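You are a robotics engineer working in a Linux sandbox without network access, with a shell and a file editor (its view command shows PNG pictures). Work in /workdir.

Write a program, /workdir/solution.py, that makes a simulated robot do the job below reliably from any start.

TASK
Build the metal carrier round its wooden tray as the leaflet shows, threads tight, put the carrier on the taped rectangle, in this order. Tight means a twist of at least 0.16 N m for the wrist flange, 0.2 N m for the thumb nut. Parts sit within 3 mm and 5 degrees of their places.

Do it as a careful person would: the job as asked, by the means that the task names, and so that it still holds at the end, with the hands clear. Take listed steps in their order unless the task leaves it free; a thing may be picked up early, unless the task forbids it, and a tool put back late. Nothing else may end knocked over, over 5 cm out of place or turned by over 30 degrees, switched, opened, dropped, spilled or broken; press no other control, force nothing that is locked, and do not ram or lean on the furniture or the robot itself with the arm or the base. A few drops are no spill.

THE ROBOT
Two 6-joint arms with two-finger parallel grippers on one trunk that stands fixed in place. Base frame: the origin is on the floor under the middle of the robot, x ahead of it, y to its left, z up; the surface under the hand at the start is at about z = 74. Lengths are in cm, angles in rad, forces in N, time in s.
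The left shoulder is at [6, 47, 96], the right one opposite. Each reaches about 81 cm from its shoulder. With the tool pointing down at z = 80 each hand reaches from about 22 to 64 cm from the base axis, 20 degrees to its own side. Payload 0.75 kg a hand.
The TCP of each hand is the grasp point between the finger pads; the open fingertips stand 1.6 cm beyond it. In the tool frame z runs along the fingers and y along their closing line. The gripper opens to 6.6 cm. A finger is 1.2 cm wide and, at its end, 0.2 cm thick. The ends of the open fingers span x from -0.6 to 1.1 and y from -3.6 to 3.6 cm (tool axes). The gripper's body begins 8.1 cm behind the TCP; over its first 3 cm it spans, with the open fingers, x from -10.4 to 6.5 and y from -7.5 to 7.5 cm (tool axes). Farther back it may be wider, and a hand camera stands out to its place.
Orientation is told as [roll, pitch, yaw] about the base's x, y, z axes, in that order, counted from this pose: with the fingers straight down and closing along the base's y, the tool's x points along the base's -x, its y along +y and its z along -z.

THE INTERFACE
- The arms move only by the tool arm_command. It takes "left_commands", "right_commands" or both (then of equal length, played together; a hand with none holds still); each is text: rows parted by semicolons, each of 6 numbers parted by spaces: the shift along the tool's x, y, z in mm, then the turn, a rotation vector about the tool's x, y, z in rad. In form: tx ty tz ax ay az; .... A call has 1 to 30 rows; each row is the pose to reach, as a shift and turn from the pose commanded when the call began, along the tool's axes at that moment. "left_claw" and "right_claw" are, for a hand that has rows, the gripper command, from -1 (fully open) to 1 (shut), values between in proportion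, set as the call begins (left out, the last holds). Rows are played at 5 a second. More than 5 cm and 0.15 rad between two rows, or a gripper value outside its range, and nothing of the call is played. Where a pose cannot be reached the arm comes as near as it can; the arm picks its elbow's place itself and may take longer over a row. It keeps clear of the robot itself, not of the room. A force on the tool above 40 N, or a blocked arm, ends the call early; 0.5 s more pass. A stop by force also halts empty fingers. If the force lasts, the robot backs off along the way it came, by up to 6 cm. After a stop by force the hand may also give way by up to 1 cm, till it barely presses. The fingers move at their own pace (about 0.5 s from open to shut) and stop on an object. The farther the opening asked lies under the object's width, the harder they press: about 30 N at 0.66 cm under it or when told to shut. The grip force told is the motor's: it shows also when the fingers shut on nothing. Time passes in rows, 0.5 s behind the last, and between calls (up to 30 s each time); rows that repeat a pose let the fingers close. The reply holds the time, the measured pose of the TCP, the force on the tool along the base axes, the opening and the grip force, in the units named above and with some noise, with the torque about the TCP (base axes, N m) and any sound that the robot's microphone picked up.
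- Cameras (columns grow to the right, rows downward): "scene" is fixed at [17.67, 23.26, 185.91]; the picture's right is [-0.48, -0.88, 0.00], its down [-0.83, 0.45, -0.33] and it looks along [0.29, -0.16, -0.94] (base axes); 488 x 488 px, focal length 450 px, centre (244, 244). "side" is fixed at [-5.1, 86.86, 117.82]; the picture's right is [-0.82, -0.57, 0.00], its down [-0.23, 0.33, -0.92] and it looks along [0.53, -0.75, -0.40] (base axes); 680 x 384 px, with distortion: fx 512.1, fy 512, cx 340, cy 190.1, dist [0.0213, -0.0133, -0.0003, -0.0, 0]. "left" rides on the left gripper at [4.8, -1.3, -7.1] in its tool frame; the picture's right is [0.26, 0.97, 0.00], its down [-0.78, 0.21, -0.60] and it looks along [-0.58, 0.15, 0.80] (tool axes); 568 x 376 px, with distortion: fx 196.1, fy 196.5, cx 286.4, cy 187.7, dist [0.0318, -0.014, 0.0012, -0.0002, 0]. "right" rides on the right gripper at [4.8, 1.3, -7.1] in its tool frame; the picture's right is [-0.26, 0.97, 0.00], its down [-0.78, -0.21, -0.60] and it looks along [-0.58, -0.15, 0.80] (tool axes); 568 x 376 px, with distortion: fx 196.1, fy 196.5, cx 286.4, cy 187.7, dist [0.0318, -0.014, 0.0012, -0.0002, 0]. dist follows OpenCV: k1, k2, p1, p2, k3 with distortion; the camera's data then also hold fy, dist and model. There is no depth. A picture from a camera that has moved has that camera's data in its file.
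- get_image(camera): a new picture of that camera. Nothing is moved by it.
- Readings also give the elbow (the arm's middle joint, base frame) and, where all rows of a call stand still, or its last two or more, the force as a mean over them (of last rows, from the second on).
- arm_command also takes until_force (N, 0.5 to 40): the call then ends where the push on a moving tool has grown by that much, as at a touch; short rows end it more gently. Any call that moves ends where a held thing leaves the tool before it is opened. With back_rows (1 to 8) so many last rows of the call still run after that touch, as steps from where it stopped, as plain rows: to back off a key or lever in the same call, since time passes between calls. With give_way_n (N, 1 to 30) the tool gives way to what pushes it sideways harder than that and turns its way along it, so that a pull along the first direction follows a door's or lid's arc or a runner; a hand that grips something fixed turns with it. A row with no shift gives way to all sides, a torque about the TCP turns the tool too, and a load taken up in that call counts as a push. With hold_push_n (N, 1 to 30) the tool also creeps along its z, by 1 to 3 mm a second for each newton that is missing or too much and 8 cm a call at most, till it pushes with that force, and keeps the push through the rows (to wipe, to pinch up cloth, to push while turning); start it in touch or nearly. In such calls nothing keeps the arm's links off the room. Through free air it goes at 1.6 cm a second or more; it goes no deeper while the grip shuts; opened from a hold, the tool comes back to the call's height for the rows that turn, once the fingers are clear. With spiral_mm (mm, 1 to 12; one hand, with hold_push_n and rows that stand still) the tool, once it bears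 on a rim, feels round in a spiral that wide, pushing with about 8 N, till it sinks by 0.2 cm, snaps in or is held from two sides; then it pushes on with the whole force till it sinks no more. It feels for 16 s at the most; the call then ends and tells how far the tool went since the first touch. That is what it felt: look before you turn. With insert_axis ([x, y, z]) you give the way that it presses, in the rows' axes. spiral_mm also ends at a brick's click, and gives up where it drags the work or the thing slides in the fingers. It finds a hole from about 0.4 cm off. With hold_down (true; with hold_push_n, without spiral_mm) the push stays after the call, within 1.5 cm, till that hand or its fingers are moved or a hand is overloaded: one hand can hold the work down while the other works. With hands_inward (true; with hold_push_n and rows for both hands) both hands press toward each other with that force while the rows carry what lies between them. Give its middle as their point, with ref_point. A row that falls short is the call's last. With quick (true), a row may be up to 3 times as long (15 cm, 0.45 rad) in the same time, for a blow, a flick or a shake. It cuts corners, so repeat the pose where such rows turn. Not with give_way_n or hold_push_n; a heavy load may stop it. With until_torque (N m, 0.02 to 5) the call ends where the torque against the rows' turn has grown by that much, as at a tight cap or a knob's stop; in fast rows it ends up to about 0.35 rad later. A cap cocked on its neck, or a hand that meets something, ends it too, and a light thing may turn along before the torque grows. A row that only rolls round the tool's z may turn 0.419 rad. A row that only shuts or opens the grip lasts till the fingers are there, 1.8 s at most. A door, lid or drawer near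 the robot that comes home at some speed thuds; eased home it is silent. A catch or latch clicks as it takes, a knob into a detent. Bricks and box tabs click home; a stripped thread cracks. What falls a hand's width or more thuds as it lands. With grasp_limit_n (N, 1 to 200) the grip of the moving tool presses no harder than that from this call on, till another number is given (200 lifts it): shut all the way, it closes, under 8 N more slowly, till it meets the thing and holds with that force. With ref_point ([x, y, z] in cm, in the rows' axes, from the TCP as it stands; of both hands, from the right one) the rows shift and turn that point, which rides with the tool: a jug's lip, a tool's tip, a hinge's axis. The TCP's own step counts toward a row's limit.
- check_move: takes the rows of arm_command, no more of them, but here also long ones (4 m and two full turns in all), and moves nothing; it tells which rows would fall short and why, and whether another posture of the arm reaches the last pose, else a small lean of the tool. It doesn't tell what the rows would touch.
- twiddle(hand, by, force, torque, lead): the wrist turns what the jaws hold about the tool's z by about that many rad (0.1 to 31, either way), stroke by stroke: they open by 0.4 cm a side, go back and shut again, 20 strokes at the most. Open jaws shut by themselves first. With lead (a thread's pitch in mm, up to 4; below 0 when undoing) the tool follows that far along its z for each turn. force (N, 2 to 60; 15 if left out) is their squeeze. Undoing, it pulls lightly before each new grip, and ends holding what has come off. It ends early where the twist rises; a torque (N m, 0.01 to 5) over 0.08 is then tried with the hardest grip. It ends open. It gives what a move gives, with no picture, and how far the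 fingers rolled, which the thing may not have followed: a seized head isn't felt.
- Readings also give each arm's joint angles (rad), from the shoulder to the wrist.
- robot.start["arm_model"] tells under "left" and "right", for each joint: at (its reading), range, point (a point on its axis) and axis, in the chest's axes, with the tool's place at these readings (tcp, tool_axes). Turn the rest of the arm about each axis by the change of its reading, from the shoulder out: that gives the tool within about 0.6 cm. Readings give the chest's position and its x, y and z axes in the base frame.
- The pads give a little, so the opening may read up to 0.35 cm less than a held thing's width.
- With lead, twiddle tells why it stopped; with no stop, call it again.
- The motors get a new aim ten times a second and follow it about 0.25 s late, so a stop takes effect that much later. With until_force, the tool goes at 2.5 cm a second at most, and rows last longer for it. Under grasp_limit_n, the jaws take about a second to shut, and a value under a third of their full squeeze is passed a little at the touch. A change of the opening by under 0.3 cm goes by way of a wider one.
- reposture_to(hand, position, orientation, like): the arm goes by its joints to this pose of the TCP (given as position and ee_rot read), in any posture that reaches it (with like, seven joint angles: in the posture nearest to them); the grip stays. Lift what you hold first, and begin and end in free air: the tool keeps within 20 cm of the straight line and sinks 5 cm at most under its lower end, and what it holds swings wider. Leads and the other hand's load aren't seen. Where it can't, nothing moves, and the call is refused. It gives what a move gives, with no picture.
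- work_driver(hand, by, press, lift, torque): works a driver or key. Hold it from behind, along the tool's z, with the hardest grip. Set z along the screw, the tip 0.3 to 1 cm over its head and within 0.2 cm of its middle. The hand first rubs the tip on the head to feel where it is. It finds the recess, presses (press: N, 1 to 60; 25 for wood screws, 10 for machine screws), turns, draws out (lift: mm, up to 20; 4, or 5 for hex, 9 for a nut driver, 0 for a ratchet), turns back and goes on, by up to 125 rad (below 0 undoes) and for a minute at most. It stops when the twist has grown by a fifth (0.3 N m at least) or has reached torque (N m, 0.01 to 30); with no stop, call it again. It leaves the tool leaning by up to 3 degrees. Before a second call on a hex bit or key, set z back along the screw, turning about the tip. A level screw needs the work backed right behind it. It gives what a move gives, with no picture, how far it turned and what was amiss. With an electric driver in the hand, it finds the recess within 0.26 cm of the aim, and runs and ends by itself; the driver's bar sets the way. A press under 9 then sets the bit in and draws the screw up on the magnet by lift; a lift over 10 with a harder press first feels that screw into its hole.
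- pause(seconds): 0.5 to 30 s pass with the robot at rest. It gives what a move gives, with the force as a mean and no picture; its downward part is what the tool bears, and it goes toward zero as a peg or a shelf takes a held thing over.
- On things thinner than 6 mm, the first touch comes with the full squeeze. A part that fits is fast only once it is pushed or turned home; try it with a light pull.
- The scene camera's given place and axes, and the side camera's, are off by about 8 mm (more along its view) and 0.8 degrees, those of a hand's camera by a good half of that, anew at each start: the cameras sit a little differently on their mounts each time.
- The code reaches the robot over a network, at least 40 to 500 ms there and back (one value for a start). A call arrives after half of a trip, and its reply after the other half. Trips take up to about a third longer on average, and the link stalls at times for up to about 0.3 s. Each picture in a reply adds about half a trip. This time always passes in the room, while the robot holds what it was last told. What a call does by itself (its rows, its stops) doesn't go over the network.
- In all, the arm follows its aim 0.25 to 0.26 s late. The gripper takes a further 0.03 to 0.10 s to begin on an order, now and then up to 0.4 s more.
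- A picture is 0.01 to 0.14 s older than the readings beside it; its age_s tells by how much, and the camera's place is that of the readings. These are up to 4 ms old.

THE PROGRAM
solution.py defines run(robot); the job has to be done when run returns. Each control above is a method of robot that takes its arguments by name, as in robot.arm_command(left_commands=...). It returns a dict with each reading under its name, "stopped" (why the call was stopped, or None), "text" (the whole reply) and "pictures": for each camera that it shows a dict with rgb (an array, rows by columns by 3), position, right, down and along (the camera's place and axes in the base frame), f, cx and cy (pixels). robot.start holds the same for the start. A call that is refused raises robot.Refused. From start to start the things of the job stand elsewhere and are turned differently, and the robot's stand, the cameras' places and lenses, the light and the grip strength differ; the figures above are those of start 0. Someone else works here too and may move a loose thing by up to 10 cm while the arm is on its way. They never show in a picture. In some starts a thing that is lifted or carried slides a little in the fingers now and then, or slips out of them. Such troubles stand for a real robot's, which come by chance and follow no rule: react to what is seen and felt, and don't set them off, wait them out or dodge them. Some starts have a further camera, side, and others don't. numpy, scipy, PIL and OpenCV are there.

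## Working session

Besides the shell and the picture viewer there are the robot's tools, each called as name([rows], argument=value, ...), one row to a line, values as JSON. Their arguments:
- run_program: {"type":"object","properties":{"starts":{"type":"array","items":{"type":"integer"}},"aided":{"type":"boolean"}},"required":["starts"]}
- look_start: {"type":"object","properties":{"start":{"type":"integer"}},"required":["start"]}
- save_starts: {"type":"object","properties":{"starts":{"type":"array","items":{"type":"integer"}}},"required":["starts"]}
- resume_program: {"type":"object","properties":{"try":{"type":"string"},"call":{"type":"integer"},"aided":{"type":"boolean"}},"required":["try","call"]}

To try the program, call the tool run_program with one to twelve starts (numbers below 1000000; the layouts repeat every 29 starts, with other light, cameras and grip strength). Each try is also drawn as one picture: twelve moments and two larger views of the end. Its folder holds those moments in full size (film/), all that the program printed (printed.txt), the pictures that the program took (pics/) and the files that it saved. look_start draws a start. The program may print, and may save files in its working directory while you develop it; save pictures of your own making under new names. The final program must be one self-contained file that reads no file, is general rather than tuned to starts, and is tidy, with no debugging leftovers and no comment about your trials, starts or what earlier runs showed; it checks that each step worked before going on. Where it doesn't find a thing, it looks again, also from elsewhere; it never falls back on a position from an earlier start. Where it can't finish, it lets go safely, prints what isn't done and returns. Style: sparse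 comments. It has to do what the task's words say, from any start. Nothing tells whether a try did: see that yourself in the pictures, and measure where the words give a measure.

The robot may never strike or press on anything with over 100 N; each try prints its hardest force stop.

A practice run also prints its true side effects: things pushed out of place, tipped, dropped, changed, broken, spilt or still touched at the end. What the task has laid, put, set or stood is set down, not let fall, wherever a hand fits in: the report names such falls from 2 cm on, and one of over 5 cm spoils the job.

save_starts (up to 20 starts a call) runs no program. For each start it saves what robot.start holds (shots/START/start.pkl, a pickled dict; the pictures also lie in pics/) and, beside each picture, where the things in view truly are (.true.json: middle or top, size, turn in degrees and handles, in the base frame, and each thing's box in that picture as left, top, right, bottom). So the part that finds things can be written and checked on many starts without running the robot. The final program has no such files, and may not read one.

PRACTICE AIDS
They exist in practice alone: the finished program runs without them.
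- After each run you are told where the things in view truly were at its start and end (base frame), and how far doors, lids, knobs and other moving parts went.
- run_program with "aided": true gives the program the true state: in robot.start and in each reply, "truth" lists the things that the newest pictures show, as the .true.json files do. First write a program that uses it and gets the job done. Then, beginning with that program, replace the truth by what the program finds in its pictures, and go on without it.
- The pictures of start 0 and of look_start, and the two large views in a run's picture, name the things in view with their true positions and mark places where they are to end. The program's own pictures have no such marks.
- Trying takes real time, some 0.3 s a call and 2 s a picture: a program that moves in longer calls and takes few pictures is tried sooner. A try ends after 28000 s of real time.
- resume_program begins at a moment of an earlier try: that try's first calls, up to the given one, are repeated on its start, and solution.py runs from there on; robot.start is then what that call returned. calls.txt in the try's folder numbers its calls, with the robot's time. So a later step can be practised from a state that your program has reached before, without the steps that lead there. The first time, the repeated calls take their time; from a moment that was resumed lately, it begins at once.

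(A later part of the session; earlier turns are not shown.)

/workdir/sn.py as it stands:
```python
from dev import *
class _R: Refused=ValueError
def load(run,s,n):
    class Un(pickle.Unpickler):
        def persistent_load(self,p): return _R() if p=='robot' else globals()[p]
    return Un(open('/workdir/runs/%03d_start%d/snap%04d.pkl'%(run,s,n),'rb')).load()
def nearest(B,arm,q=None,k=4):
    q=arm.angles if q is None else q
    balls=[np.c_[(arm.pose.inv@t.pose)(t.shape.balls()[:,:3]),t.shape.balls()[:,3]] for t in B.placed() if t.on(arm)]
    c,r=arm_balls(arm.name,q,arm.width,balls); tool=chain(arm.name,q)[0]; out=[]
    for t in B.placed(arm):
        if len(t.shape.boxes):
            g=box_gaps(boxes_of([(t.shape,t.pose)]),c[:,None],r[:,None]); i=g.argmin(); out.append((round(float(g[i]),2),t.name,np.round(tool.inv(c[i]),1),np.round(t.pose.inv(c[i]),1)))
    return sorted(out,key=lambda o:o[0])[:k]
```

View /workdir/v/a.png

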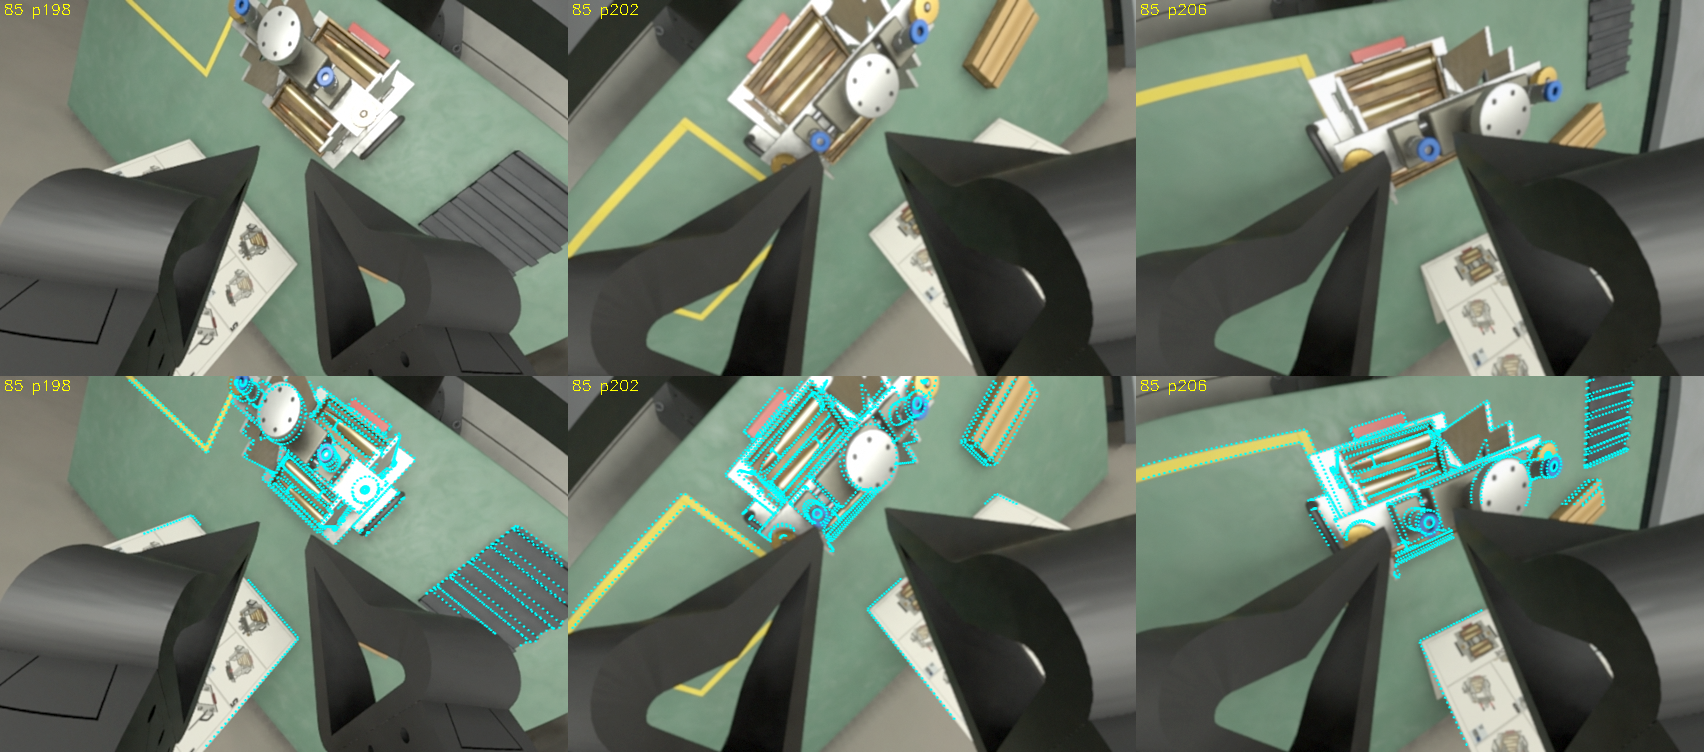

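```bash
cd /workdir && python vw.py 20:85:197,222:r 20:21:257:r 20:85:197,222 20:21:257 s=1 c=3; cat src/d_vision.py
```

```text
# ---------------------------------------------------------------- vision

BULLET = grid((3.7, 4.4, 5.1), (-0.2, 0.2), [0])
CASE = grid((2.2, 0.3, -1.5, -3.5, -5.5), (-0.35, 0.35), [0], [PALE], [1])
FLANKS = np.r_[grid((-6, -4, -2, 0), (-1, 1), [0]), grid((2.4, 3.8), (-0.65, 0.65), [0])]


def ramp(x, a, b):
    return np.clip((x - a) / (b - a), 0, 1)


class View:
    """A picture with its lens; its pose has x to the right, y down and z along the view."""

    def __init__(self, pic):
        self.rgb = np.asarray(pic["rgb"])
        u, _, vt = np.linalg.svd(np.c_[pic["right"], pic["down"], pic["along"]])
        self.told = self.pose = Pose(pic["position"], u @ vt)
        self.f = vec(pic["f"], pic.get("fy", pic["f"]))
        self.c = vec(pic["cx"], pic["cy"]) - 0.5
        self.dist = np.array(pic.get("dist", np.zeros(5)), float)
        self.size = vec(*self.rgb.shape[1::-1])
        self.smooth = cv2.GaussianBlur(self.rgb.astype(np.float32), (0, 0), 0.7)
        r, g, b = cv2.split(self.smooth)
        total = r + g + b + 40
        self.feat = cv2.merge([np.sqrt(total / 3) / 5, 4 * (2 * g - r - b) / total, 2.5 * (r - b) / total])
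        self.maps = {}

    def project(self, P):
        x, y = (P[..., i] / np.maximum(P[..., 2], 0.5) for i in (0, 1))
        k1, k2, p1, p2, _ = self.dist
        r2 = np.minimum(x * x + y * y, 3.5)
        k = 1 + k1 * r2 + k2 * r2 * r2
        return np.stack([x * k + 2 * p1 * x * y + p2 * (r2 + 2 * x * x),
                         y * k + p1 * (r2 + 2 * y * y) + 2 * p2 * x * y], -1) * self.f + self.c

    def inside(self, uv, border=3):
        return np.all((uv > border) & (uv < self.size - 1 - border), -1)

    def pick(self, maps, layer, uv, outside):
        at = np.clip(uv + 0.5, 0, self.size - 1).astype(int)
        return np.where(self.inside(uv, 0), maps[layer, at[..., 1], at[..., 0]], outside)

    def soften(self, name, size):
        """The maps of that name, each spread over so many pixels."""
        if (name, size) not in self.maps:
            disc = cv2.getStructuringElement(cv2.MORPH_ELLIPSE, (2 * int(size / 3) + 1,) * 2)
            self.maps[name, size] = np.array([cv2.GaussianBlur(cv2.dilate(m, disc), (0, 0), 0.35 * size)
                                              for m in getattr(self, name)])
        return self.maps[name, size]

    def oriented(self):
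        """For 12 directions, how much of an edge with that normal lies at each pixel."""
        gx, gy = (cv2.Sobel(self.feat, cv2.CV_32F, i, 1 - i, ksize=3) / 8 for i in (1, 0))
        xx, xy, yy = (sum(cv2.split(m)) for m in (gx * gx, gx * gy, gy * gy))
        length = np.hypot(xx - yy, 2 * xy) + 1e-9
        power, c, s = (xx + yy) / (xx + yy + 0.05 ** 2), (xx - yy) / length / 2, xy / length
        turns = np.arange(12, dtype=np.float32) * np.float32(PI / 6)
        return [power * np.square(np.square(np.square(0.5 + c * np.cos(a) + s * np.sin(a)))) for a in turns]

    def redness(self):
        return np.log(self.smooth + 5)[None] @ vec(1, -1.25, 0.25)

    def colours(self):
        """How much each pixel has of each colour, with the table's green as the white balance."""
        r, g, b = cv2.split(self.smooth + 5)
        u, v, light = np.log(r / g), np.log(b / g), (r + g + b) / 3
        green = (u + v < -0.28) & (np.abs(u - v) < 0.36) & (g > 55)
        level = 105.0
        if green.sum() > 2000:
            u, v, level = u - np.median(u[green]) - 0.25, v - np.median(v[green]) - 0.18, np.median(light[green])
        out = np.zeros((OTHER + 1,) + u.shape, np.float32)
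        out[TAPE] = ramp(-v, 0.4, 0.65) * ramp(u, 0.24, 0.14)
        fringe = ramp(-v, 0.15, 0.25) * ramp(u + 0.4 * v, -0.18, -0.26)
        out[DARK] = ramp(light / level, 0.8, 0.55)
        out[GROUND] = np.maximum(ramp(np.hypot(u + 0.25, v + 0.18), 0.19, 0.09), np.maximum(out[TAPE], fringe))
        out[RED] = ramp(u, 0.3, 0.55) * ramp(v, -0.5, -0.3)
        out[WARM] = ramp(u - v, 0.15, 0.4) * ramp(u, -0.04, 0.1) * (1 - out[RED])
        out[BLUE] = ramp(v - u, 0.2, 0.5)
        out[GREY] = ramp(np.hypot(u, v), 0.26, 0.14) * ramp(light / level, 0.5, 0.7)
        out[WHITE] = out[GREY] * ramp(light / level, 1.1, 1.4)
        out[BRASS] = np.max([out[WARM], out[TAPE], 0.8 * ramp(u, -0.16, -0.06) * ramp(light / level, 1.1, 1.4)], 0)
        out[PALE] = out[BRASS] * ramp(u + 0.25 * v, 0.1, 0.06)
        out[OTHER] = 1 - out[GROUND]
        return out


def unhidden(view, pts, others):
    """Which points of the camera's frame are in the picture with nothing before them."""
    seen = (pts[:, 2] > 2) & view.inside(view.project(pts))
    for shape, rel, margin in others:
        back = rel.inv
        seen[seen] = ~shape.hides(back.p, back(pts[seen]), margin)
    return seen


def visible(view, shape, rel, others, px=4.0):
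    """Place, direction and weight of the edge points that show of a shape at pose rel in the camera's frame."""
    step = 0.1 * 1.5 ** round(np.log(max(px * max(norm(rel.p), 9) / view.f[0], 0.1) / 0.1) / np.log(1.5))
    E = shape.edges(rel.inv.p, round(step, 3))
    return E[unhidden(view, rel(E[:, :3]), [*others, (shape, rel, -0.02)])]


def normals(view, E, rel):
    P = rel(E[:, :3])
    uv = view.project(P)
    t = (view.project(P + 0.01 * E[:, 3:6] @ rel.R.T) - uv) / 0.01
    w = E[:, 6] * np.minimum(norm(t, axis=1) * P[:, 2] / view.f[0], 1)
    t = unit(t)
    return P, uv, np.c_[-t[:, 1], t[:, 0]], w


def slopes(view, P, n, origin):
    """How far each point moves along its normal in the picture as its body is nudged."""
    uv = view.project(P)
    g = np.stack([np.sum((view.project(P + 0.01 * e) - uv) * n, 1) / 0.01 for e in I3], 1)
    return np.c_[g, np.cross(P - origin, g)]


def matches(view, E, rel, sigma):
    """Soft matches to the picture's edges: residuals in pixels, weights, slopes, and the share matched."""
    P, uv, n, w = normals(view, E, rel)
    reach = int(2.5 * sigma + 2)
    s = np.arange(-reach, reach + 0.01, 0.5)
    at = uv[:, None, None] + s[:, None, None] * n[:, None, None] + vec(-1.5, 0, 1.5)[:, None] * (n[:, ::-1] * (1, -1))[:, None, None]
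    at = at.reshape(len(E), -1, 2).astype(np.float32)
    F = cv2.remap(view.feat, at, None, cv2.INTER_LINEAR, borderMode=cv2.BORDER_REPLICATE)
    F = F.reshape(len(E), len(s), 3, 3).mean(2)
    g = norm(F[:, 2:] - F[:, :-2], axis=2)
    a, b, c = g[:, :-2], g[:, 1:-1], g[:, 2:]
    peak = (b >= a) & (b > c)
    off = s[2:-2] + 0.25 * np.where(peak, (a - c) / np.minimum(a - 2 * b + c, -1e-9), 0)
    p = peak * b ** 2 / (b ** 2 + 0.05 ** 2) * (0.5 + np.minimum(b, 0.4) / 0.8) * np.exp(-0.5 * (off / sigma) ** 2)
    total = p.sum(1)
    share = w @ np.minimum(p.max(1) / 0.5, 1) / (w.sum() + 1e-9)
    return (p * off).sum(1) / (total + 1e-9), w * total / (total + 0.12), slopes(view, P, n, rel.p), share


def tint(view, spots, rels, maps=None):
    """How well the colours of the picture suit the spots, for each of the poses."""
    if not len(spots):
        return np.full(rels.p.shape[:-1], 0.5)
    maps = view.colours if maps is None else maps
    return view.pick(maps, spots[:, 3].astype(int), view.project(rels(spots[:, :3])), 0.4) @ spots[:, 4] / spots[:, 4].sum()


def lined(view, rels, size):
    """How much the picture's edges run along the flanks of a cartridge at each of the poses."""
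    uv = view.project(rels(FLANKS))
    along = view.project(rels(FLANKS + 0.1 * EX)) - uv
    layer = np.round(np.arctan2(along[..., 0], -along[..., 1]) * 12 / PI).astype(int) % 12
    return view.pick(view.soften("oriented", size), layer, uv, 0.2).mean(-1)


def coppery(view, rels):
    """How much redder than its case the bullet of a cartridge is at each of the poses; wood is of one hue."""
    bullet, case = (view.pick(view.redness, 0, view.project(rels(pts)), np.nan) for pts in (BULLET, CASE[:6, :3]))
    return np.nan_to_num(bullet.mean(-1) - case.mean(-1))


def peaks(points, scores, apart, count):
    """Indices of the best scores that lie apart from each other."""
    out, scores = [], scores.copy()
    while len(out) < count and scores.max(initial=-np.inf) > -np.inf:
        out.append(scores.argmax())
        scores[np.abs(points - points[out[-1]]).max(1) < apart] = -np.inf
    return out


def rough_poses(view, E, spots, rel, root):
    """Searches the poses that root allows, from coarse to fine; gives the best few, in units of root."""
    E = E[::1 + len(E) // 140]
    P, _, n, w = normals(view, E, rel)
    J = slopes(view, P, n, rel.p) @ root
    power, axes = np.linalg.eigh(2 * J.T @ (J * w[:, None]) / w.sum())
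    scale = np.sqrt(np.maximum(power, 1e-6))
    layer = np.round(np.arctan2(n[:, 1], n[:, 0]) * 12 / PI).astype(int) % 12
    kept, reach = np.zeros((1, 6)), 2.6 * scale
    for size, count in ((12, 14), (6, 8), (3, 3)):
        steps = np.floor(reach / size + 0.4)
        if size > 3 and len(kept) * np.prod(2 * np.floor(2 * reach / size + 0.4) + 1) < 5000:
            continue
        stride = size * max(1.0, (len(kept) * np.prod(2 * steps + 1) / 12000) ** 0.3)
        near = grid(*(stride * np.arange(-k, k + 1) for k in np.floor(reach / stride + 0.4)))
        tried = (kept[:, None] + near).reshape(-1, 6)
        Z = (tried / scale) @ axes.T
        rels = rel.nudged(Z @ root.T)
        score = view.pick(view.soften("oriented", size), layer, view.project(rels(E[:, :3])), 0.2) @ w / w.sum()
        score += 0.4 * tint(view, spots, rels) - 0.006 * (Z * Z).sum(1)
        kept, reach = tried[peaks(tried, score, 1.5 * size, count)], np.minimum(reach, 0.6 * stride)
    return (kept / scale) @ axes.T


class Fit:
    """The pose of a shape in the camera's frame, fitted to the picture from a guess with a covariance."""

    def __init__(self, view, shape, guess, cov, others=()):
        self.rel, self.share, self.tint, self.seen, self.part, self.score = guess, 0.0, 0.0, 0.0, 0.0, -1.0
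        self.others = others
        E = visible(view, shape, guess, others, 5.0)
        if E[:, 6].sum() < 3:
            return
        root = np.linalg.cholesky(cov)
        spots = shape.spots[unhidden(view, guess(shape.spots[:, :3]), others)]
        tries = [self.refine(view, shape, guess, root, z, others, spots, (2.5, 2, 1.5))
                 for z in rough_poses(view, E, spots, guess, root)]
        z = max(tries, key=lambda t: t[0])[1]
        self.score, z = self.refine(view, shape, guess, root, z, others, spots, (1.2, 1, 1))
        self.off = norm(z)
        E = shape.edges(self.rel.inv.p, 0.506)
        E = E[~shape.hides(self.rel.inv.p, E[:, :3], -0.02)]
        self.length = 0.5 * E[unhidden(view, self.rel(E[:, :3]), others), 6].sum()
        self.part = 2 * self.length / (E[:, 6].sum() + 1e-9)

    def refine(self, view, shape, guess, root, z, others, spots, sigmas):
        self.rel = guess.nudged(root @ z)
        E = visible(view, shape, self.rel, others, 3.5)
        self.seen = E[:, 6].sum()
        if self.seen < 3:
            return -1.0, z
        for sigma in sigmas:
            r, w, J, self.share = matches(view, E, self.rel, sigma)
            w = w * 0.6 / sigma ** 2
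            self.info, self.pull = J.T @ (J * w[:, None]), J.T @ (w * r)
            self.at = self.rel
            z = z + np.linalg.solve(root.T @ self.info @ root + np.eye(6), root.T @ self.pull - z)
            self.rel = guess.nudged(root @ z)
        self.tint = float(tint(view, spots, self.rel))
        return self.share + 0.4 * self.tint - 0.006 * z @ z, z

    def verdict(self):
        """The pose by the picture alone, and its weight."""
        rel = self.at.nudged(np.linalg.solve(self.info + spread(0.5, 0.5, 0.5, 8, 8, 8), self.pull))
        noise = lever(rel.p) @ spread(*[0.03] * 3, *[0.0012] * 3) @ lever(rel.p).T
        noise += spread(0.02, 0.02, 0.003 * norm(rel.p), *[0.003] * 3)
        return rel, np.linalg.solve(np.eye(6) + self.info @ noise, self.info)
```

View /workdir/v/a.png

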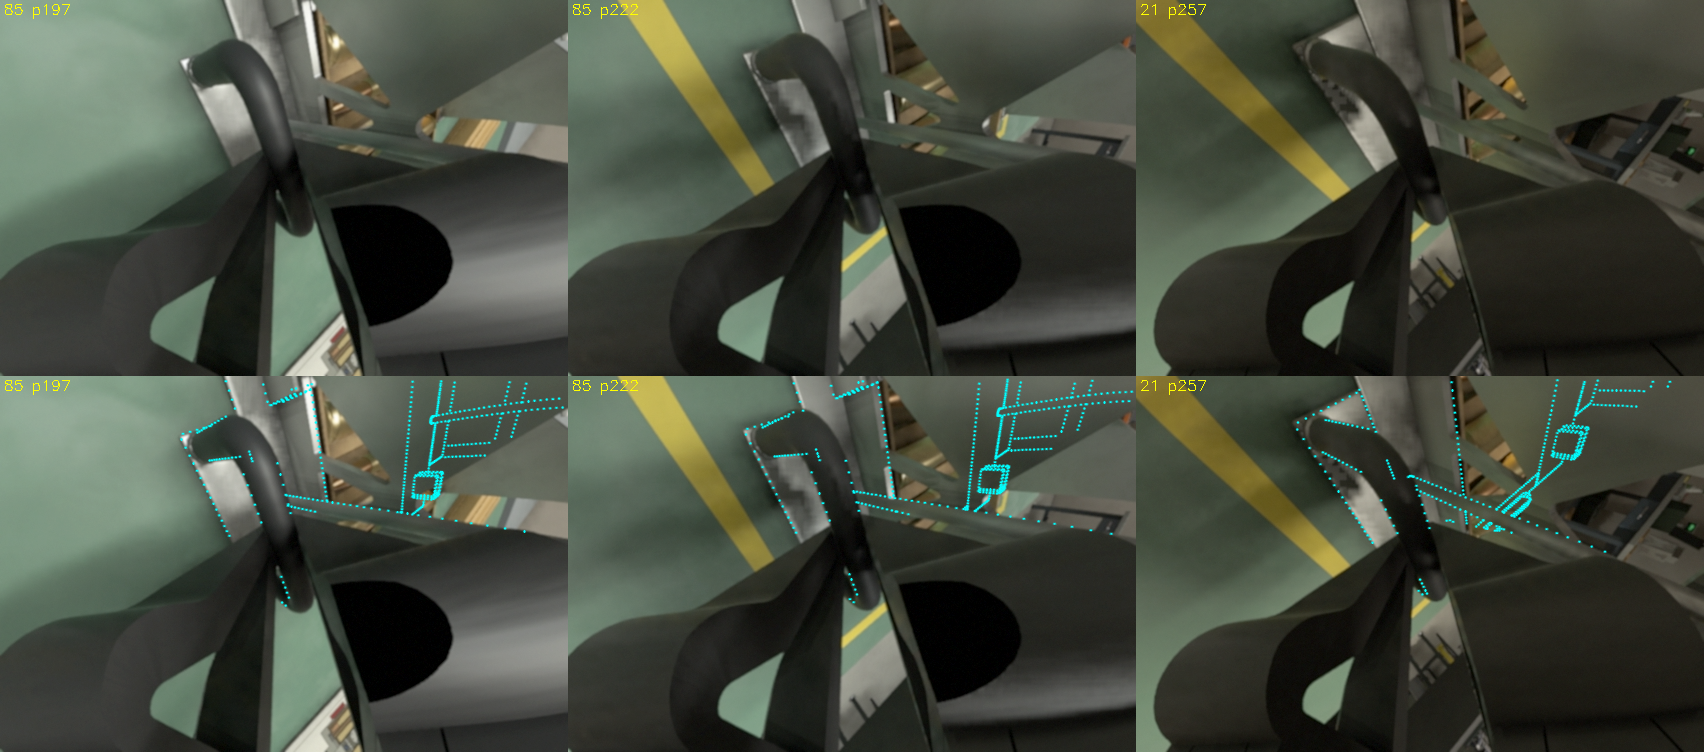

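```bash
cd /workdir && sed -n 1,150p src/c_parts.py; cat src/b_shape.py; diff src_018/j_carrier.py src/j_carrier.py | head -60; grep -c 'pull<drag' runs/01[5-8]*/log.txt | grep -v ':0'
```

```text
ROD, ROD_TOP, SLOT, HANDLE, HANDLE_Z, FRAME = 9.7, 17.8, 8.1, 12.9, 5.4, 0.4
PITCH, NIPPLE = 3.4, 5.5


def carrier_shape(x=10.6, y=9.38, win_x=5.54, win_y=7.84, ear_x=13.6, ear_y=4.48, post=3.8, bar=0.56, rod=0.29,
                  stop=1.35, tab=0.68, jaw=2.5, gap=0.22, flare=0.36, cheek=0.61, face=0.35):
    S = Shape()
    S.block((-4, 4), (-10.8, -y), (0, tab))
    S.bulk((-x, x), (-10.8, y), (0, FRAME))
    for s in SIDES:
        for xs, ys in (((s * win_x, s * x), (-y, y)), ((-win_x, win_x), (s * win_y, s * y)),
                       ((s * x, s * ear_x), (-ear_y, ear_y))):
            S.loop(grid(xs, ys, [face])[[0, 1, 3, 2]])
        S.block((-3, 3), (s * 9.1, s * 9.35), (FRAME, stop))
        S.post(s * ROD, (FRAME, ROD_TOP - 0.2), rod, ends=(0.5, 0))
        S.cone((s * ROD, 0, ROD_TOP - 0.2), (s * ROD, 0, ROD_TOP), rod, 0.2, ends=(0, 1))
        S.cone((s * HANDLE, 0.8 - post, HANDLE_Z), (s * HANDLE, post - 0.8, HANDLE_Z), bar)
        S.bulk((-3, 3), (s * 9.1, s * 9.35), (0, stop))
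        S.bulk((s * ROD - 0.3, s * ROD + 0.3), (-0.3, 0.3), (0, ROD_TOP))
        S.bulk((s * HANDLE - 0.5, s * HANDLE + 0.5), (-4.3, 4.3), (HANDLE_Z - 0.5, HANDLE_Z + 0.5))
        for t in SIDES:
            S.bulk((s * HANDLE - 0.6, s * HANDLE + 0.6), (t * 3.2, t * 4.4), (0, HANDLE_Z))
            S.cone((s * HANDLE, t * post, 0.8), (s * HANDLE, t * post, HANDLE_Z - 0.8), bar)
            S.bulk((s * SLOT - cheek, s * SLOT + cheek), (t * 4.6, t * 7.1), (0, jaw))
            S.block((s * SLOT - cheek, s * SLOT + cheek), (t * 6.82, t * 7.03), (FRAME, jaw))
            for k in SIDES:
                S.solid([(s * SLOT + k * dx, t * dy, z) for dy in (4.6, 6.65)
                         for dx, z in ((gap, FRAME), (cheek, FRAME), (flare, jaw), (cheek, jaw))], 1)
    S.paint(grid((-3, -1.5, 0, 1.5, 3), [-10.1], [tab]), RED, 1.5)
    S.paint(grid((-9.5, -6.6, 6.6, 9.5), (-8, -3, 3, 8), [FRAME]), GREY, 1.5)
    S.paint(grid((-HANDLE, HANDLE), (-2.5, 0, 2.5), [HANDLE_Z]), DARK, 0.5)
    return S


def tray_shape(x=7.3, y=8.9, z=2.2, wall=0.31, floor=0.42, rib=0.98, rib_half=0.545, rib_x=6.85):
    S = Shape()
    S.block((-x, x), (-y, y), (0, floor), 0)
    S.bulk((-x, x), (-y, y), (0, floor))
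    for outline in (oblong(x, y, z), oblong(x - wall, y - wall, z), oblong(x, y, 0)):
        S.loop(outline)
    for s in SIDES:
        for xs, ys in (((s * x, s * (x - wall)), (-y, y)), ((-x, x), (s * y, s * (y - wall)))):
            S.block(xs, ys, (0, z), 0)
            S.bulk(xs, ys, (0, z))
        for middle in (0.5 * s * PITCH, 1.5 * s * PITCH):
            S.block((-rib_x, rib_x), (middle - rib_half, middle + rib_half), (floor, rib))
        S.block((-rib_x, rib_x), (s * (2.5 * PITCH - rib_half), s * (y - wall)), (floor, rib))
    S.paint(grid((-6, -2, 2, 6), (-7.6, -2.5, 2.5, 7.6), [1.5]), WARM, 2)
    S.paint(np.r_[grid((-9, 9), (-6, 0, 6), [0]), grid((-5, 0, 5), (-10.6, 10.6), [0])], GROUND, 0.7)
    return S


def cartridge_shape():
    S = Shape()
    S.cone((-6.8, 0, 0), (-6.68, 0, 0), 1.0, ends=(1.5, 0.5))
    S.cone((-6.25, 0, 0), (0.72, 0, 0), 1.04, 0.93, ends=(1, 0))
    S.cone((0.72, 0, 0), (1.6, 0, 0), 0.93, 0.7)
    S.cone((1.6, 0, 0), (3.04, 0, 0), 0.7, ends=(0, 1.5))
    S.cone((3.04, 0, 0), (4.3, 0, 0), 0.65, 0.6)
    S.cone((4.3, 0, 0), (5.5, 0, 0), 0.6, 0.47)
    S.cone((5.5, 0, 0), (6.8, 0, 0), 0.47, 0.05, w=2)
    S.bulk((-6.8, 2), (-1, 1), (-1, 1))
    S.bulk((2, 6.8), (-0.6, 0.6), (-0.6, 0.6))
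    S.paint(grid((-6, -4, -2, 0, 2, 4, 5), (-0.45, 0.45), [0.3]), WARM)
    return S


def pad_shape(x=7.22, y=8.5, z=1.02, floor=0.3, rib=0.54):
    S = Shape()
    S.block((-x, x), (-y, y), (0, floor))
    S.bulk((-x, x), (-y, y), (0, floor))
    for middle in PITCH * np.arange(-2.5, 3):
        S.block((-x, x), np.clip((middle - rib, middle + rib), -y, y), (floor, z), 0.6)
    S.paint(grid((-5.5, 0, 5.5), PITCH * np.arange(-1.5, 2), [z]), DARK, 1)
    S.paint(grid((-6, -2, 2, 6), (-7.5, -3.4, 0, 3.4, 7.5), [z]), OTHER, 1)
    S.paint(np.r_[grid((-9, 9), (-6, 0, 6), [0]), grid((-5, 0, 5), (-10.3, 10.3), [0])], GROUND, 0.7)
    return S


def plate_shape(x=0.2, y=6.6, z=15.0, shoulder=12.36, tab=4.0, a=3.48, az=11.58, bz=7.0, sill=2.17, c=1.45, cz=5.8,
                d=2.1, e=5.57, f=0.5, fz=6.7):
    S = Shape()
    for ys, zs in (((-y, y), (0, shoulder)), ((-tab, tab), (shoulder, z))):
        S.block((-x, x), ys, zs, 0)
        S.bulk((-x, x), ys, zs)
    half = [(y, 0), (y, shoulder), (tab, shoulder), (tab, z)]
    outline = half + [(-u, v) for u, v in half[::-1]]
    holes = [[(-a, az), (a, az), (0, bz)], [(-c, sill), (c, sill), (0, cz)]]
    holes += [[(s * d, sill), (s * e, sill), (s * f, fz)] for s in SIDES]
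    for s in SIDES:
        S.loop([(s * x, u, v) for u, v in outline])
        for hole in holes:
            S.loop([(s * x, u, v) for u, v in hole], 0.5, s * EX)
    for u, v in outline:
        S.line((-x, u, v), (x, u, v), 2)
    return S


def rack_shape(x=4.5, y=7.03, z=2.7, board=0.9, slot=2.5, gap=0.25):
    S = Shape()
    S.block((-x, x), (-y, y), (0, board))
    S.bulk((-x, x), (-y, y), (0, z))
    for xs in ((-x, -slot - gap), (gap - slot, slot - gap), (slot + gap, x)):
        S.block(xs, (-y, y), (board, z))
    S.paint(grid((-3.5, 0, 3.5), (-6, -2, 2, 6), [z]), WARM, 2)
    S.paint(np.r_[grid((-6.5, 6.5), (-5, 0, 5), [0]), grid((-3, 3), (-9, 9), [0])], GROUND, 0.7)
    return S


def head_shape(x=10.8, y=1.97, bar=0.68, hole=0.34, body_x=3.52, body_y=1.81, body=3.26, k0=4.49, k1=6.56, ky=1.63,
               kz=2.86, nut=0.71, nut_z=3.16, nipple=0.34, nipple_z=4.3, stud=0.3, stud_z=4.6):
    S = Shape()
    S.block((-x, x), (-y, y), (0, bar))
    S.block((-body_x, body_x), (-body_y, body_y), (bar, body))
    S.post(0, (body, stud_z), stud, ends=(0.5, 1))
    S.bulk((-x, x), (-y, y), (0, bar))
    S.bulk((-k1, k1), (-body_y, body_y), (0, body))
    for s in SIDES:
        S.ring((s * ROD, 0, bar), hole, 2)
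        S.block((s * k0, s * k1), (-ky, ky), (bar, kz))
        S.post(s * NIPPLE, (nut_z, nipple_z), nipple)
        S.ring((s * NIPPLE, 0, nut_z), nut)
    for u in (-NIPPLE, 0, NIPPLE):
        S.bulk((u - 0.35, u + 0.35), (-0.35, 0.35), (body, stud_z))
    S.paint(grid((-NIPPLE, NIPPLE), [0], [nut_z + 0.3]), BRASS, 0.6)
    S.paint(grid((-9.5, -8, 8, 9.5), (-1.1, 1.1), [bar]), GREY, 1)
    S.paint(grid((-3, -1, 1, 3), (-1, 1), [body]), OTHER, 1)
    S.paint(np.r_[grid((-8, -3, 3, 8), (-4.5, 4.5), [0]), grid((-12.5, 12.5), [0], [0])], GROUND, 1)
    return S


def round_shape(r, z, colour):
    S = Shape()
    S.bulk((-r, r), (-r, r), (0, z))
    S.paint(circle((0, 0, z), 0.6 * r, 6), colour, 2)
    S.paint(circle((0, 0, z), r + 0.9, 10), GROUND, 1)
    return S


@functools.cache
def tipped(shape, tilt):
    """The pose of a round shape that lies on the table tilted so far about y, and the shape that it then has."""
    if not tilt:
        return Pose(), shape
    rims = np.vstack([circle(c, r, 4) for a, b, r, *_ in shape.cones for c in (a, b)]) @ Ry(tilt).T
    x, y, z = np.ptp(rims, axis=0) / 2
    rest = Pose(-rims.min(0) - (x, y, 0), Ry(tilt))
    S = Shape().add(shape, rest)


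# ---------------------------------------------------------------- shapes

GROUND, WARM, BRASS, PALE, RED, BLUE, GREY, WHITE, DARK, TAPE, OTHER = range(11)
SIDES = (-1, 1)


def circle(c, r, n, axis=EZ):
    u = unit(np.cross(axis, EY if abs(axis[1]) < 0.9 else EX))
    t = np.arange(n)[:, None] * 2 * PI / n
    return np.asarray(c, float) + r * (np.cos(t) * u + np.sin(t) * np.cross(axis, u))


def oblong(x, y, z):
    return np.array([(-x, -y, z), (x, -y, z), (x, y, z), (-x, y, z)], float)


class Shape:
    """A rigid thing: edges and colours for the cameras, solids that hide things, boxes to keep clear of."""
    FACES = 12

    def __init__(self):
        self.lines, self.cones, self.cache = [], [], {}
        self.solids, self.boxes, self.spots = np.zeros((0, self.FACES, 4)), np.zeros((0, 2, 3)), np.zeros((0, 5))

    def line(self, a, b, w=1.0, n1=(0, 0, 0), n2=(0, 0, 0)):
        self.lines.append(np.r_[a, b, n1, n2, w].astype(float))

    def loop(self, pts, w=1.0, normal=(0, 0, 0)):
        for a, b in zip(pts, np.roll(pts, -1, 0)):
            self.line(a, b, w, normal, normal)

    def ring(self, c, r, w=1.0, axis=EZ):
        self.loop(circle(c, r * 1.006, 20, axis), w)

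    def solid(self, pts, w=0.0):
        pts = np.asarray(pts, float)
        eq = ConvexHull(pts).equations
        eq = eq[np.unique(eq.round(4) + 0.0, axis=0, return_index=True)[1]]
        self.solids = np.r_[self.solids, [np.r_[eq, np.tile([0, 0, 0, -1.0], (self.FACES - len(eq), 1))]]]
        on = np.abs(pts @ eq[:, :3].T + eq[:, 3]) < 1e-3
        for i, j in itertools.combinations(range(len(pts)), 2) if w else ():
            faces = np.flatnonzero(on[i] & on[j])
            if len(faces) == 2:
                self.line(pts[i], pts[j], w, eq[faces[0], :3], eq[faces[1], :3])

    def block(self, x, y, z, w=1.0):
        self.solid(grid(x, y, z), w)

    def cone(self, a, b, ra, rb=None, w=1.0, ends=(0, 0)):
        a, b, rb = vec(*a), vec(*b), rb or ra
        axis = unit(b - a)
        self.solid(np.r_[circle(a, ra * 0.98, 10, axis), circle(b, rb * 0.98, 10, axis)])
        self.cones.append((a, b, ra, rb, w))
        for c, r, e in ((a, ra, ends[0]), (b, rb, ends[1])):
            if e:
                self.ring(c, r, e, axis)

    def post(self, x, z, r, w=1.0, ends=(0, 1)):
        self.cone((x, 0, z[0]), (x, 0, z[1]), r, r, w, ends)

    def bulk(self, x, y, z):
        ends = np.c_[x, y, z]
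        self.boxes = np.r_[self.boxes, [[ends.mean(0), np.abs(ends[1] - ends[0]) / 2]]]

    def paint(self, pts, colour, w=1.0):
        pts = np.asarray(pts, float).reshape(-1, 3)
        self.spots = np.r_[self.spots, np.c_[pts, np.tile([colour, w / len(pts)], (len(pts), 1))]]

    def add(self, other, at):
        """Takes in another shape that stands at a pose within this one."""
        self.lines += [np.r_[at(L[:3]), at(L[3:6]), at.R @ L[6:9], at.R @ L[9:12], L[12]] for L in other.lines]
        self.cones += [(at(a), at(b), *rest) for a, b, *rest in other.cones]
        faces = other.solids[..., :3] @ at.R.T
        self.solids = np.r_[self.solids, np.dstack([faces, other.solids[..., 3] - faces @ at.p])]
        self.spots = np.r_[self.spots, np.c_[at(other.spots[:, :3]), other.spots[:, 3:] * (1, 0.2)]]
        return self

    def edges(self, eye, step):
        """Points, directions and weights of the edges that face the eye."""
        if step not in self.cache:
            out = [np.zeros((0, 13))]
            for L in self.lines:
                d = L[3:6] - L[:3]
                n = max(1, int(round(norm(d) / step)))
                rest = np.r_[unit(d), L[6:12], L[12] * min(1.0, norm(d) / n / step)]
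                out.append(np.c_[L[:3] + (np.arange(n)[:, None] + 0.5) / n * d, np.tile(rest, (n, 1))])
            self.cache[step] = np.vstack(out)
        E = self.cache[step]
        f1, f2 = (np.sum((eye - E[:, :3]) * E[:, i:i + 3], 1) for i in (6, 9))
        crease = (np.minimum(f1, f2) > 0) & (np.abs(f1 - f2) > 1e-9)
        out = [np.c_[E[:, :6], E[:, 12] * np.where(crease, 0.6, 1)][np.maximum(f1, f2) >= 0]]
        for a, b, ra, rb, w in self.cones:
            axis, length = unit(b - a), norm(b - a)
            along = (eye - a) @ axis
            off = eye - a - along * axis
            c = (ra + (rb - ra) * along / length) / (norm(off) + 1e-9)
            if w and abs(c) < 0.95:
                n = max(1, int(round(length / step)))
                t = (np.arange(n)[:, None] + 0.5) / n
                for s in SIDES:
                    r = c * unit(off) + s * np.sqrt(1 - c * c) * skew(axis) @ unit(off)
                    d = b + rb * r - a - ra * r
                    rest = np.r_[unit(d), w * min(1.0, length / n / step)]
                    out.append(np.c_[a + ra * r + t * d, np.tile(rest, (n, 1))])
        return np.vstack(out)

    def hides(self, eye, pts, margin):
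        """Which points lie behind or inside this shape, seen from the eye."""
        S = self.solids.astype(np.float32)
        at_eye = (S[:, :, :3] @ eye + S[:, :, 3] - margin).astype(np.float32)
        rate = S[:, :, :3] @ (pts - eye).T.astype(np.float32)
        rate[np.abs(rate) < 1e-7] = 1e-7
        t = -at_eye[:, :, None] / rate
        enter, leave = np.where(rate < 0, t, 0).max(1), np.where(rate > 0, t, 1).min(1)
        return (np.minimum(leave, 1) > np.maximum(enter, 0)).any(0)

    def top(self, pose, xy, below):
        """The height of the shape over points of the table, leaving out what begins above a height."""
        n = self.solids[..., :3] @ pose.R.T
        up = np.where(np.abs(n[..., 2:]) < 1e-6, 1e-6, n[..., 2:])
        z = -(n[..., :2] @ (xy - pose.p[:2]).T + self.solids[..., 3:]) / up + pose.p[2]
        high, low = np.where(up > 0, z, np.inf).min(1), np.where(up < 0, z, -np.inf).max(1)
        return np.where(low < np.minimum(high, below), high, TABLE).max(0)

    def balls(self):
        """Centres and radii of balls that cover the boxes."""
        if "balls" not in self.cache:
            out = []
            for middle, half in self.boxes:
                r = np.clip(half.min(), 0.15, 1.5)
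                span = np.maximum(half - r, 0)
                pts = middle + grid(*(np.linspace(-s, s, 1 + int(np.ceil(2 * s / 2.2))) for s in span))
                out.append(np.c_[pts, np.full(len(pts), r)])
            self.cache["balls"] = np.vstack(out)
        return self.cache["balls"]
36,38c36,38
<         boxes = boxes_of((t.shape, t.pose) for t in self.placed(self.carrier, *self.arms, *self.loose()))
<         gaps = [box_gaps(boxes, poses[i:i + 200](FOOT), 0) for i in range(0, len(poses.p), 200)]
<         return np.minimum(np.concatenate(gaps), self.inland(poses.p) - 10.5)
---
>         R, middle, half = boxes_of((t.shape, t.pose) for t in self.placed(self.carrier, *self.arms, *self.loose()))
>         gaps = [box_gaps((R, middle, half + 5 * np.abs(R[:, 2])), poses[i:i + 200](FOOT), 0) for i in range(0, len(poses.p), 200)]
>         return np.minimum(np.concatenate(gaps), 0.4 * (self.inland(poses.p) - 8))
61c61
<     def towing(self, path, side=0):
---
>     def towing(self, path, side=0, gap=-0.03):
65c65
<             grips = self.usable(arm, self.carrier, GRIPS["carrier"], path[0])
---
>             grips = self.usable(arm, self.carrier, GRIPS["carrier"], path[0], gap)
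84c84
<         plan = self.towing(path, side) or self.towing(path)
---
>         plan = self.towing(path, side) or self.towing(path) or self.towing(path, 0, -0.45) or self.towing(path, 0, -0.9)
142a143,157
>     def make_way(self, thing, taker, keep_out):
>         """Where no loose thing is to blame, slides the carrier off; the step then begins anew."""
>         super().make_way(thing, taker, keep_out)
>         here = self.carrier.pose
>         for far, bearing in grid((7, 12, 18), ROUND[::2])[:0 if keep_out or self.graspable(thing) else None]:
>             path = glide(here, here.shifted(far * Rz(bearing)[:, 0]))
>             if self.berth(path).min() > min(0.8, self.berth(path[:1])[0] - 0.2) and not self.in_way(path[6:]):
>                 with self.supposing():
>                     self.carrier.stand(path[-1])
>                     frees = self.graspable(thing)
>                 plan = frees and self.towing(path)
>                 if plan and plan[2] == len(path.p):
>                     self.drag(path)
>                     raise Trouble(f"the carrier was in the way of the {thing.name}")
> 
144c159
<         """The cheapest free place for the carrier that suits; cost rates an array of poses."""
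---
>         """The cheapest free place for the carrier that suits, asking less each time; cost rates an array of poses."""
146,158c161,175
<         spots = flat(*grid(np.arange(26, 66, 1.5), np.arange(-45, 46, 1.5), now.yaw + np.arange(-7, 8) * PI / 12).T)
<         price = cost(spots) + 0.03 * norm(spots.p - now.p, axis=1) + 0.8 * np.abs(wrap(spots.yaw - now.yaw))
<         spots, price = spots[np.isfinite(price)], price[np.isfinite(price)]
<         gap = self.berth(spots)
<         price = np.where(gap > 1.2, price + np.maximum(3.5 - gap, 0), np.inf)
<         for i in peaks(np.c_[spots.p, 12 * spots.R[:, :2, 0]], -price, 2.5, 60):
<             if self.course(spots[i]) is not None:
<                 with self.supposing():
<                     for thing in self.in_way(spots[i][None]):
<                         thing.lose()
<                     self.carrier.stand(spots[i])
<                     if suits():
<                         return spots[i]
---
>         for ease in (0.0, 0.5, 0.9, 1.2):
>             spots = flat(*(grid(np.arange(26, 66, 1.5), np.arange(-45, 46, 1.5), now.yaw + np.arange(-7, 8) * PI / 12)
>                            + ease * vec(1, 1, 0.2)).T)
>             price = cost(spots) + 0.03 * norm(spots.p - now.p, axis=1) + 0.8 * np.abs(wrap(spots.yaw - now.yaw))
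>             spots, price = spots[np.isfinite(price)], price[np.isfinite(price)]
runs/015_start6/log.txt:1
runs/017_start24/log.txt:1
runs/017_start32/log.txt:1
runs/018_start58/log.txt:2
runs/018_start60/log.txt:1
runs/018_start69/log.txt:1
runs/018_start71/log.txt:7
```

```bash
cd /workdir && cat q9.py | head -50; sed -n 1,40p ba.py; cat dv/hooks.py | head -70
```

```text
from sn import *
from ba import loadrun
import re,os
def cases(run,s):
    r='%03d_start%d'%(run,s); d=loadrun(r); snaps=sorted(int(f[-8:-4]) for f in glob.glob(f'runs/{r}/snap*.pkl')); k=0
    for l in open(f'runs/{r}/log.txt'):
        m=re.match(r'\[(\d+) .*hunt (\d+) (\w+) cartridge',l)
        if not m: continue
        n,i=int(m[1]),int(m[2]); p=dict(d['pics'][i]); sn=max(x for x in snaps if x<=n); B=load(run,s,sn)
        for t,(name,T) in zip(B.things,p['state']):
            if T is None:
                if t.known: t.lose()
            elif t.known: t.put(Pose(*T))
        lost=[t for t in B.cartridges if not t.known]
        if not lost: continue
        p['rgb']=cv2.imdecode(p['rgb'],1); v=View(p); v.eye=B.scene if p['cam']=='scene' else next(a for a in B.arms if a.name==p['cam']); v.q=p['q']; v.eye.x=p['x']
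        if p['cam']!='scene': v.eye.width=p['width']
        B.parked=set(B.arms); B.mistakes=[]
        tru=np.array([t['centre'] for t in p['truth'] if 'cartridge' in t['name']]).reshape(-1,3)
        known=[t.pose.p for t in B.cartridges if t.known]
        free=[c for c in tru if all(norm(c-q)>1.3 for q in known)]
        yield B,v,lost[0],free,i
if __name__=='__main__':
  for a in sys.argv[1:]:
    run,s=map(int,a.split(':'))
    for B,v,t,free,i in cases(run,s):
        t0=time.time(); fs=[]; cr=B.credible
        def c2(view,thing,fit,nested,ease):
            r=cr(view,thing,fit,nested,ease); fs.append((fit,r,nested)); return r
        B.credible=c2
        r=B.hunt(v,t); dt=time.time()-t0
        ds=lambda p:min([norm(c-p) for c in free],default=99)
        sf=lambda f:'sh%.2f ti%.2f pa%.2f cu%.2f'%(f.share,tint(v,CASE,f.rel),f.part,coppery(v,f.rel))
        cam=v.eye.camera(v.q)[0]; vis=[round(norm(c-cam.p)) for c in free if unhidden(v,cam.inv(c)[None],B.screens(v,cam,Pose(c),7)[:1]).all()]
        if r:
            f,_,ne=min(fs,key=lambda f:norm(f[0].pose.p-t.pose.p)); c=min(free,key=lambda c:norm(c-t.pose.p),default=np.zeros(3))
            print(a,i,v.eye.name[0],'OK ' if ds(t.pose.p)<1.2 else 'BAD',np.round(t.pose.p-c,1),'z%.1f'%(t.pose.p[2]-74),sf(f),'N'*ne,'%.1fs'%dt)
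        else:
            f=min(fs,key=lambda f:ds(f[0].pose.p),default=None); print(a,i,v.eye.name[0],'no ',vis,f and vis and '%.1f '%ds(f[0].pose.p)+sf(f[0]),'%.1fs'%dt)
from dev import *
import inspect
from scipy.spatial import cKDTree
MAKE=dict(leaflet=leaflet_shape,rectangle=tape_shape,carrier=carrier_shape,tray=tray_shape,pad=pad_shape,rack=rack_shape,head=head_shape,flange=flange_shape,nut=nut_shape,coupler=coupler_shape,cartridge=cartridge_shape,plate=plate_shape)
_S={}
def SH(n):
    if n not in _S: _S[n]=MAKE[n]()
    return _S[n]
def loadrun(r):
    d=pickle.load(open(f'/workdir/runs/{r}/data.pkl','rb')); d['run']=r
    return d
def view_of(d,i):
    p=dict(d['pics'][i]); p['rgb']=cv2.imdecode(p['rgb'],1); v=View(p); v.p=p; v.i=i; v.run=d['run']
    x=d['x'][p['cam']] if 0 else p['x']
    m=Pose(*p['mount']).nudged(x[6:])
    v.mount=m
    v.cam=m if p['cam']=='scene' else chain(p['cam'],p['q']+x[:6])[0]@m
    v.fing=[] if p['cam']=='scene' else [(finger_shape(round(p['width'],1)),m.inv,0.12)]
    return v
def others_of(v,skip,rel=None):
    out=list(v.fing)
    fix=Pose() if rel is None else rel@(v.cam.inv@Pose(*v.p['state'][skip][1])).inv
    for j,(n,T) in enumerate(v.p['state']):
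        if T is not None and j!=skip and len(SH(n).solids) and norm(T[0]-v.cam.p)<50: out.append((SH(n),fix@v.cam.inv@Pose(*T),0.06))
    return out
def collect(runs,name,far=28,part=.3):
    out=[]
    for r in runs:
        d=loadrun(r)
        for i,p in enumerate(d['pics']):
            fs={f['i']:f for f in p['fits'] if p['state'][f['i']][0]==name and f['part']>part and f['share']>.5 and norm(f['rel'][0])<far}
            if fs and p['cam']!='scene':
                v=view_of(d,i)
                for f in fs.values():
                    rel=Pose(*f['rel']); out.append([v,rel,others_of(v,f['i'],rel)])
    return out
def dims(make): return {k:p.default for k,p in inspect.signature(make).parameters.items()}
def bundle(items,make,free=None,D=None,sig=(2,1.5,1,1,1),sd=0.3,px=2.5,prior=(.15,.15,.15,.006),fixed=(),zprior=.08):
    D0={**dims(make),**(D or {})}; D=dict(D0); free=[k for k in (free or D) if k not in fixed]; n=len(free); r0=[it[1] for it in items]
    for s in sig:


# ======== development hooks
import pickle, time, traceback, copy
np.set_printoptions(precision=3, suppress=True, linewidth=200)
class D: pics=[]; calls=[]; lines=[]; t=0; B=None; truth=None; n=0; cpu=0; hunting=0
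def say(*a):
    D.lines.append('[%d %.0fs p%d] '%(D.n,D.t,len(D.pics))+' '.join(str(x) for x in a))
def PP(T): return None if T is None else (np.array(T.p),np.array(T.R))
def fmt(T): return '(%.2f %.2f %.2f y%.1f t%.1f)'%(*T.p,np.degrees(T.yaw),np.degrees(np.arccos(min(1,abs(T.R[2,2])))))
class Proxy:
    def __init__(s,r): s._r=r; s.start=r.start; s.Refused=r.Refused; D.truth=r.start.get('truth')
    def __getattr__(s,k):
        f=getattr(s._r,k)
        def g(**a):
            D.n+=1
            try: r=f(**a)
            except Exception as e: say('REFUSED',k,str(e)[:300]); raise
            D.t=r.get('time',D.t)
            if r.get('truth'): D.truth=r['truth']
            D.calls.append((k,{x:y for x,y in a.items()},{x:y for x,y in r.items() if x not in('pictures','arm_model')}))
            if k=='get_image': D.last=dict(r['pictures'][a['camera']]); D.last['truth']=r.get('truth')
            else:
                keys=('time:','left_','right_','chest','left joints','right joints')
                extra=[l for l in r['text'].split('\n') if l and not l.startswith(keys)]
                if extra: say('  <%s>'%k,' | '.join(extra)[:500])
            return r
        return g
def state(B): return [(t.name,PP(t.pose)) if t.known else (t.name,None) for t in B.things]
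def wrapm(cls,name):
    def deco(h):
        f=getattr(cls,name); setattr(cls,name,lambda self,*a,**k:h(f,self,*a,**k))
    return deco
@wrapm(Bench,'picture')
def _(f,B,eye):
    v=f(B,eye); D.B=B; p=D.last; p.update(cam=eye.name,q=v.q.copy(),width=getattr(eye,'width',0),n=D.n,t=D.t,fits=[],x=eye.x.copy(),mount=PP(eye.mount),state=state(B))
    p['rgb']=cv2.imencode('.png',p['rgb'])[1]; v.rec=p; v.i=len(D.pics); D.pics.append(p); return v
@wrapm(Bench,'fit')
def _(f,B,view,thing,pose,cov,whole=False):
    r=f(B,view,thing,pose,cov,whole)
    if not D.hunting:
        d=r.pose.minus(pose)
        view.rec['fits'].append(dict(i=B.things.index(thing),rel=PP(r.rel),guess=PP(pose),share=r.share,tint=r.tint,part=r.part,info=getattr(r,'info',None),held=thing.base is view.eye))
        say('   fit pic',view.i,view.eye.name,thing.name,'sh%.2f ti%.2f pa%.2f off%.1f'%(r.share,r.tint,r.part,getattr(r,'off',0)),'d',np.round(d[:3],2),np.round(np.degrees(d[3:]),1))
    return r
@wrapm(Bench,'hunt')
def _(f,B,view,thing,*a,**k):
    D.hunting=1; r=f(B,view,thing,*a,**k); D.hunting=0; s=B.sightings[-1] if B.sightings else None
    say('  hunt',view.i,view.eye.name,thing.name,(fmt(thing.pose),'tilt%.1f'%thing.tilt,'sh%.2f'%s.share) if r else 'NO',k); return r
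def dump():
    B=D.B
    out=dict(pics=D.pics,calls=D.calls)
    if B:
        out['x']={e.name:e.x for e in B.arms+[B.scene]}; out['state']=state(B)
        ids={}
        out['sight']=[dict(eye=s.eye.name,q=s.q,mark=None if s.mark is None else ids.setdefault(id(s.mark),len(ids)),pose=s.mark and PP(s.mark.pose),rel=PP(s.rel),W=s.weight,miss=s.miss) for s in B.sightings]
        for a in B.arms: say(a.name,'x',np.round(np.degrees(a.x[:6]),2),np.round(a.x[6:9],2),np.round(np.degrees(a.x[9:]),2),'stick',np.round(a.stick*1000,1))
    pickle.dump(out,open('data.pkl','wb')); open('log.txt','w').write('\n'.join(D.lines)+'\n')
def tr(name): return [t for t in D.truth if name in t['name']]
def devrun(main,robot):
    t0=time.time(); c0=time.process_time()
    try: main(Proxy(robot))
    except Exception: say(traceback.format_exc()); print(traceback.format_exc()[-600:])
    say('real %.0f cpu %.0f'%(time.time()-t0,time.process_time()-c0)); print(D.lines[-1]); dump()
```

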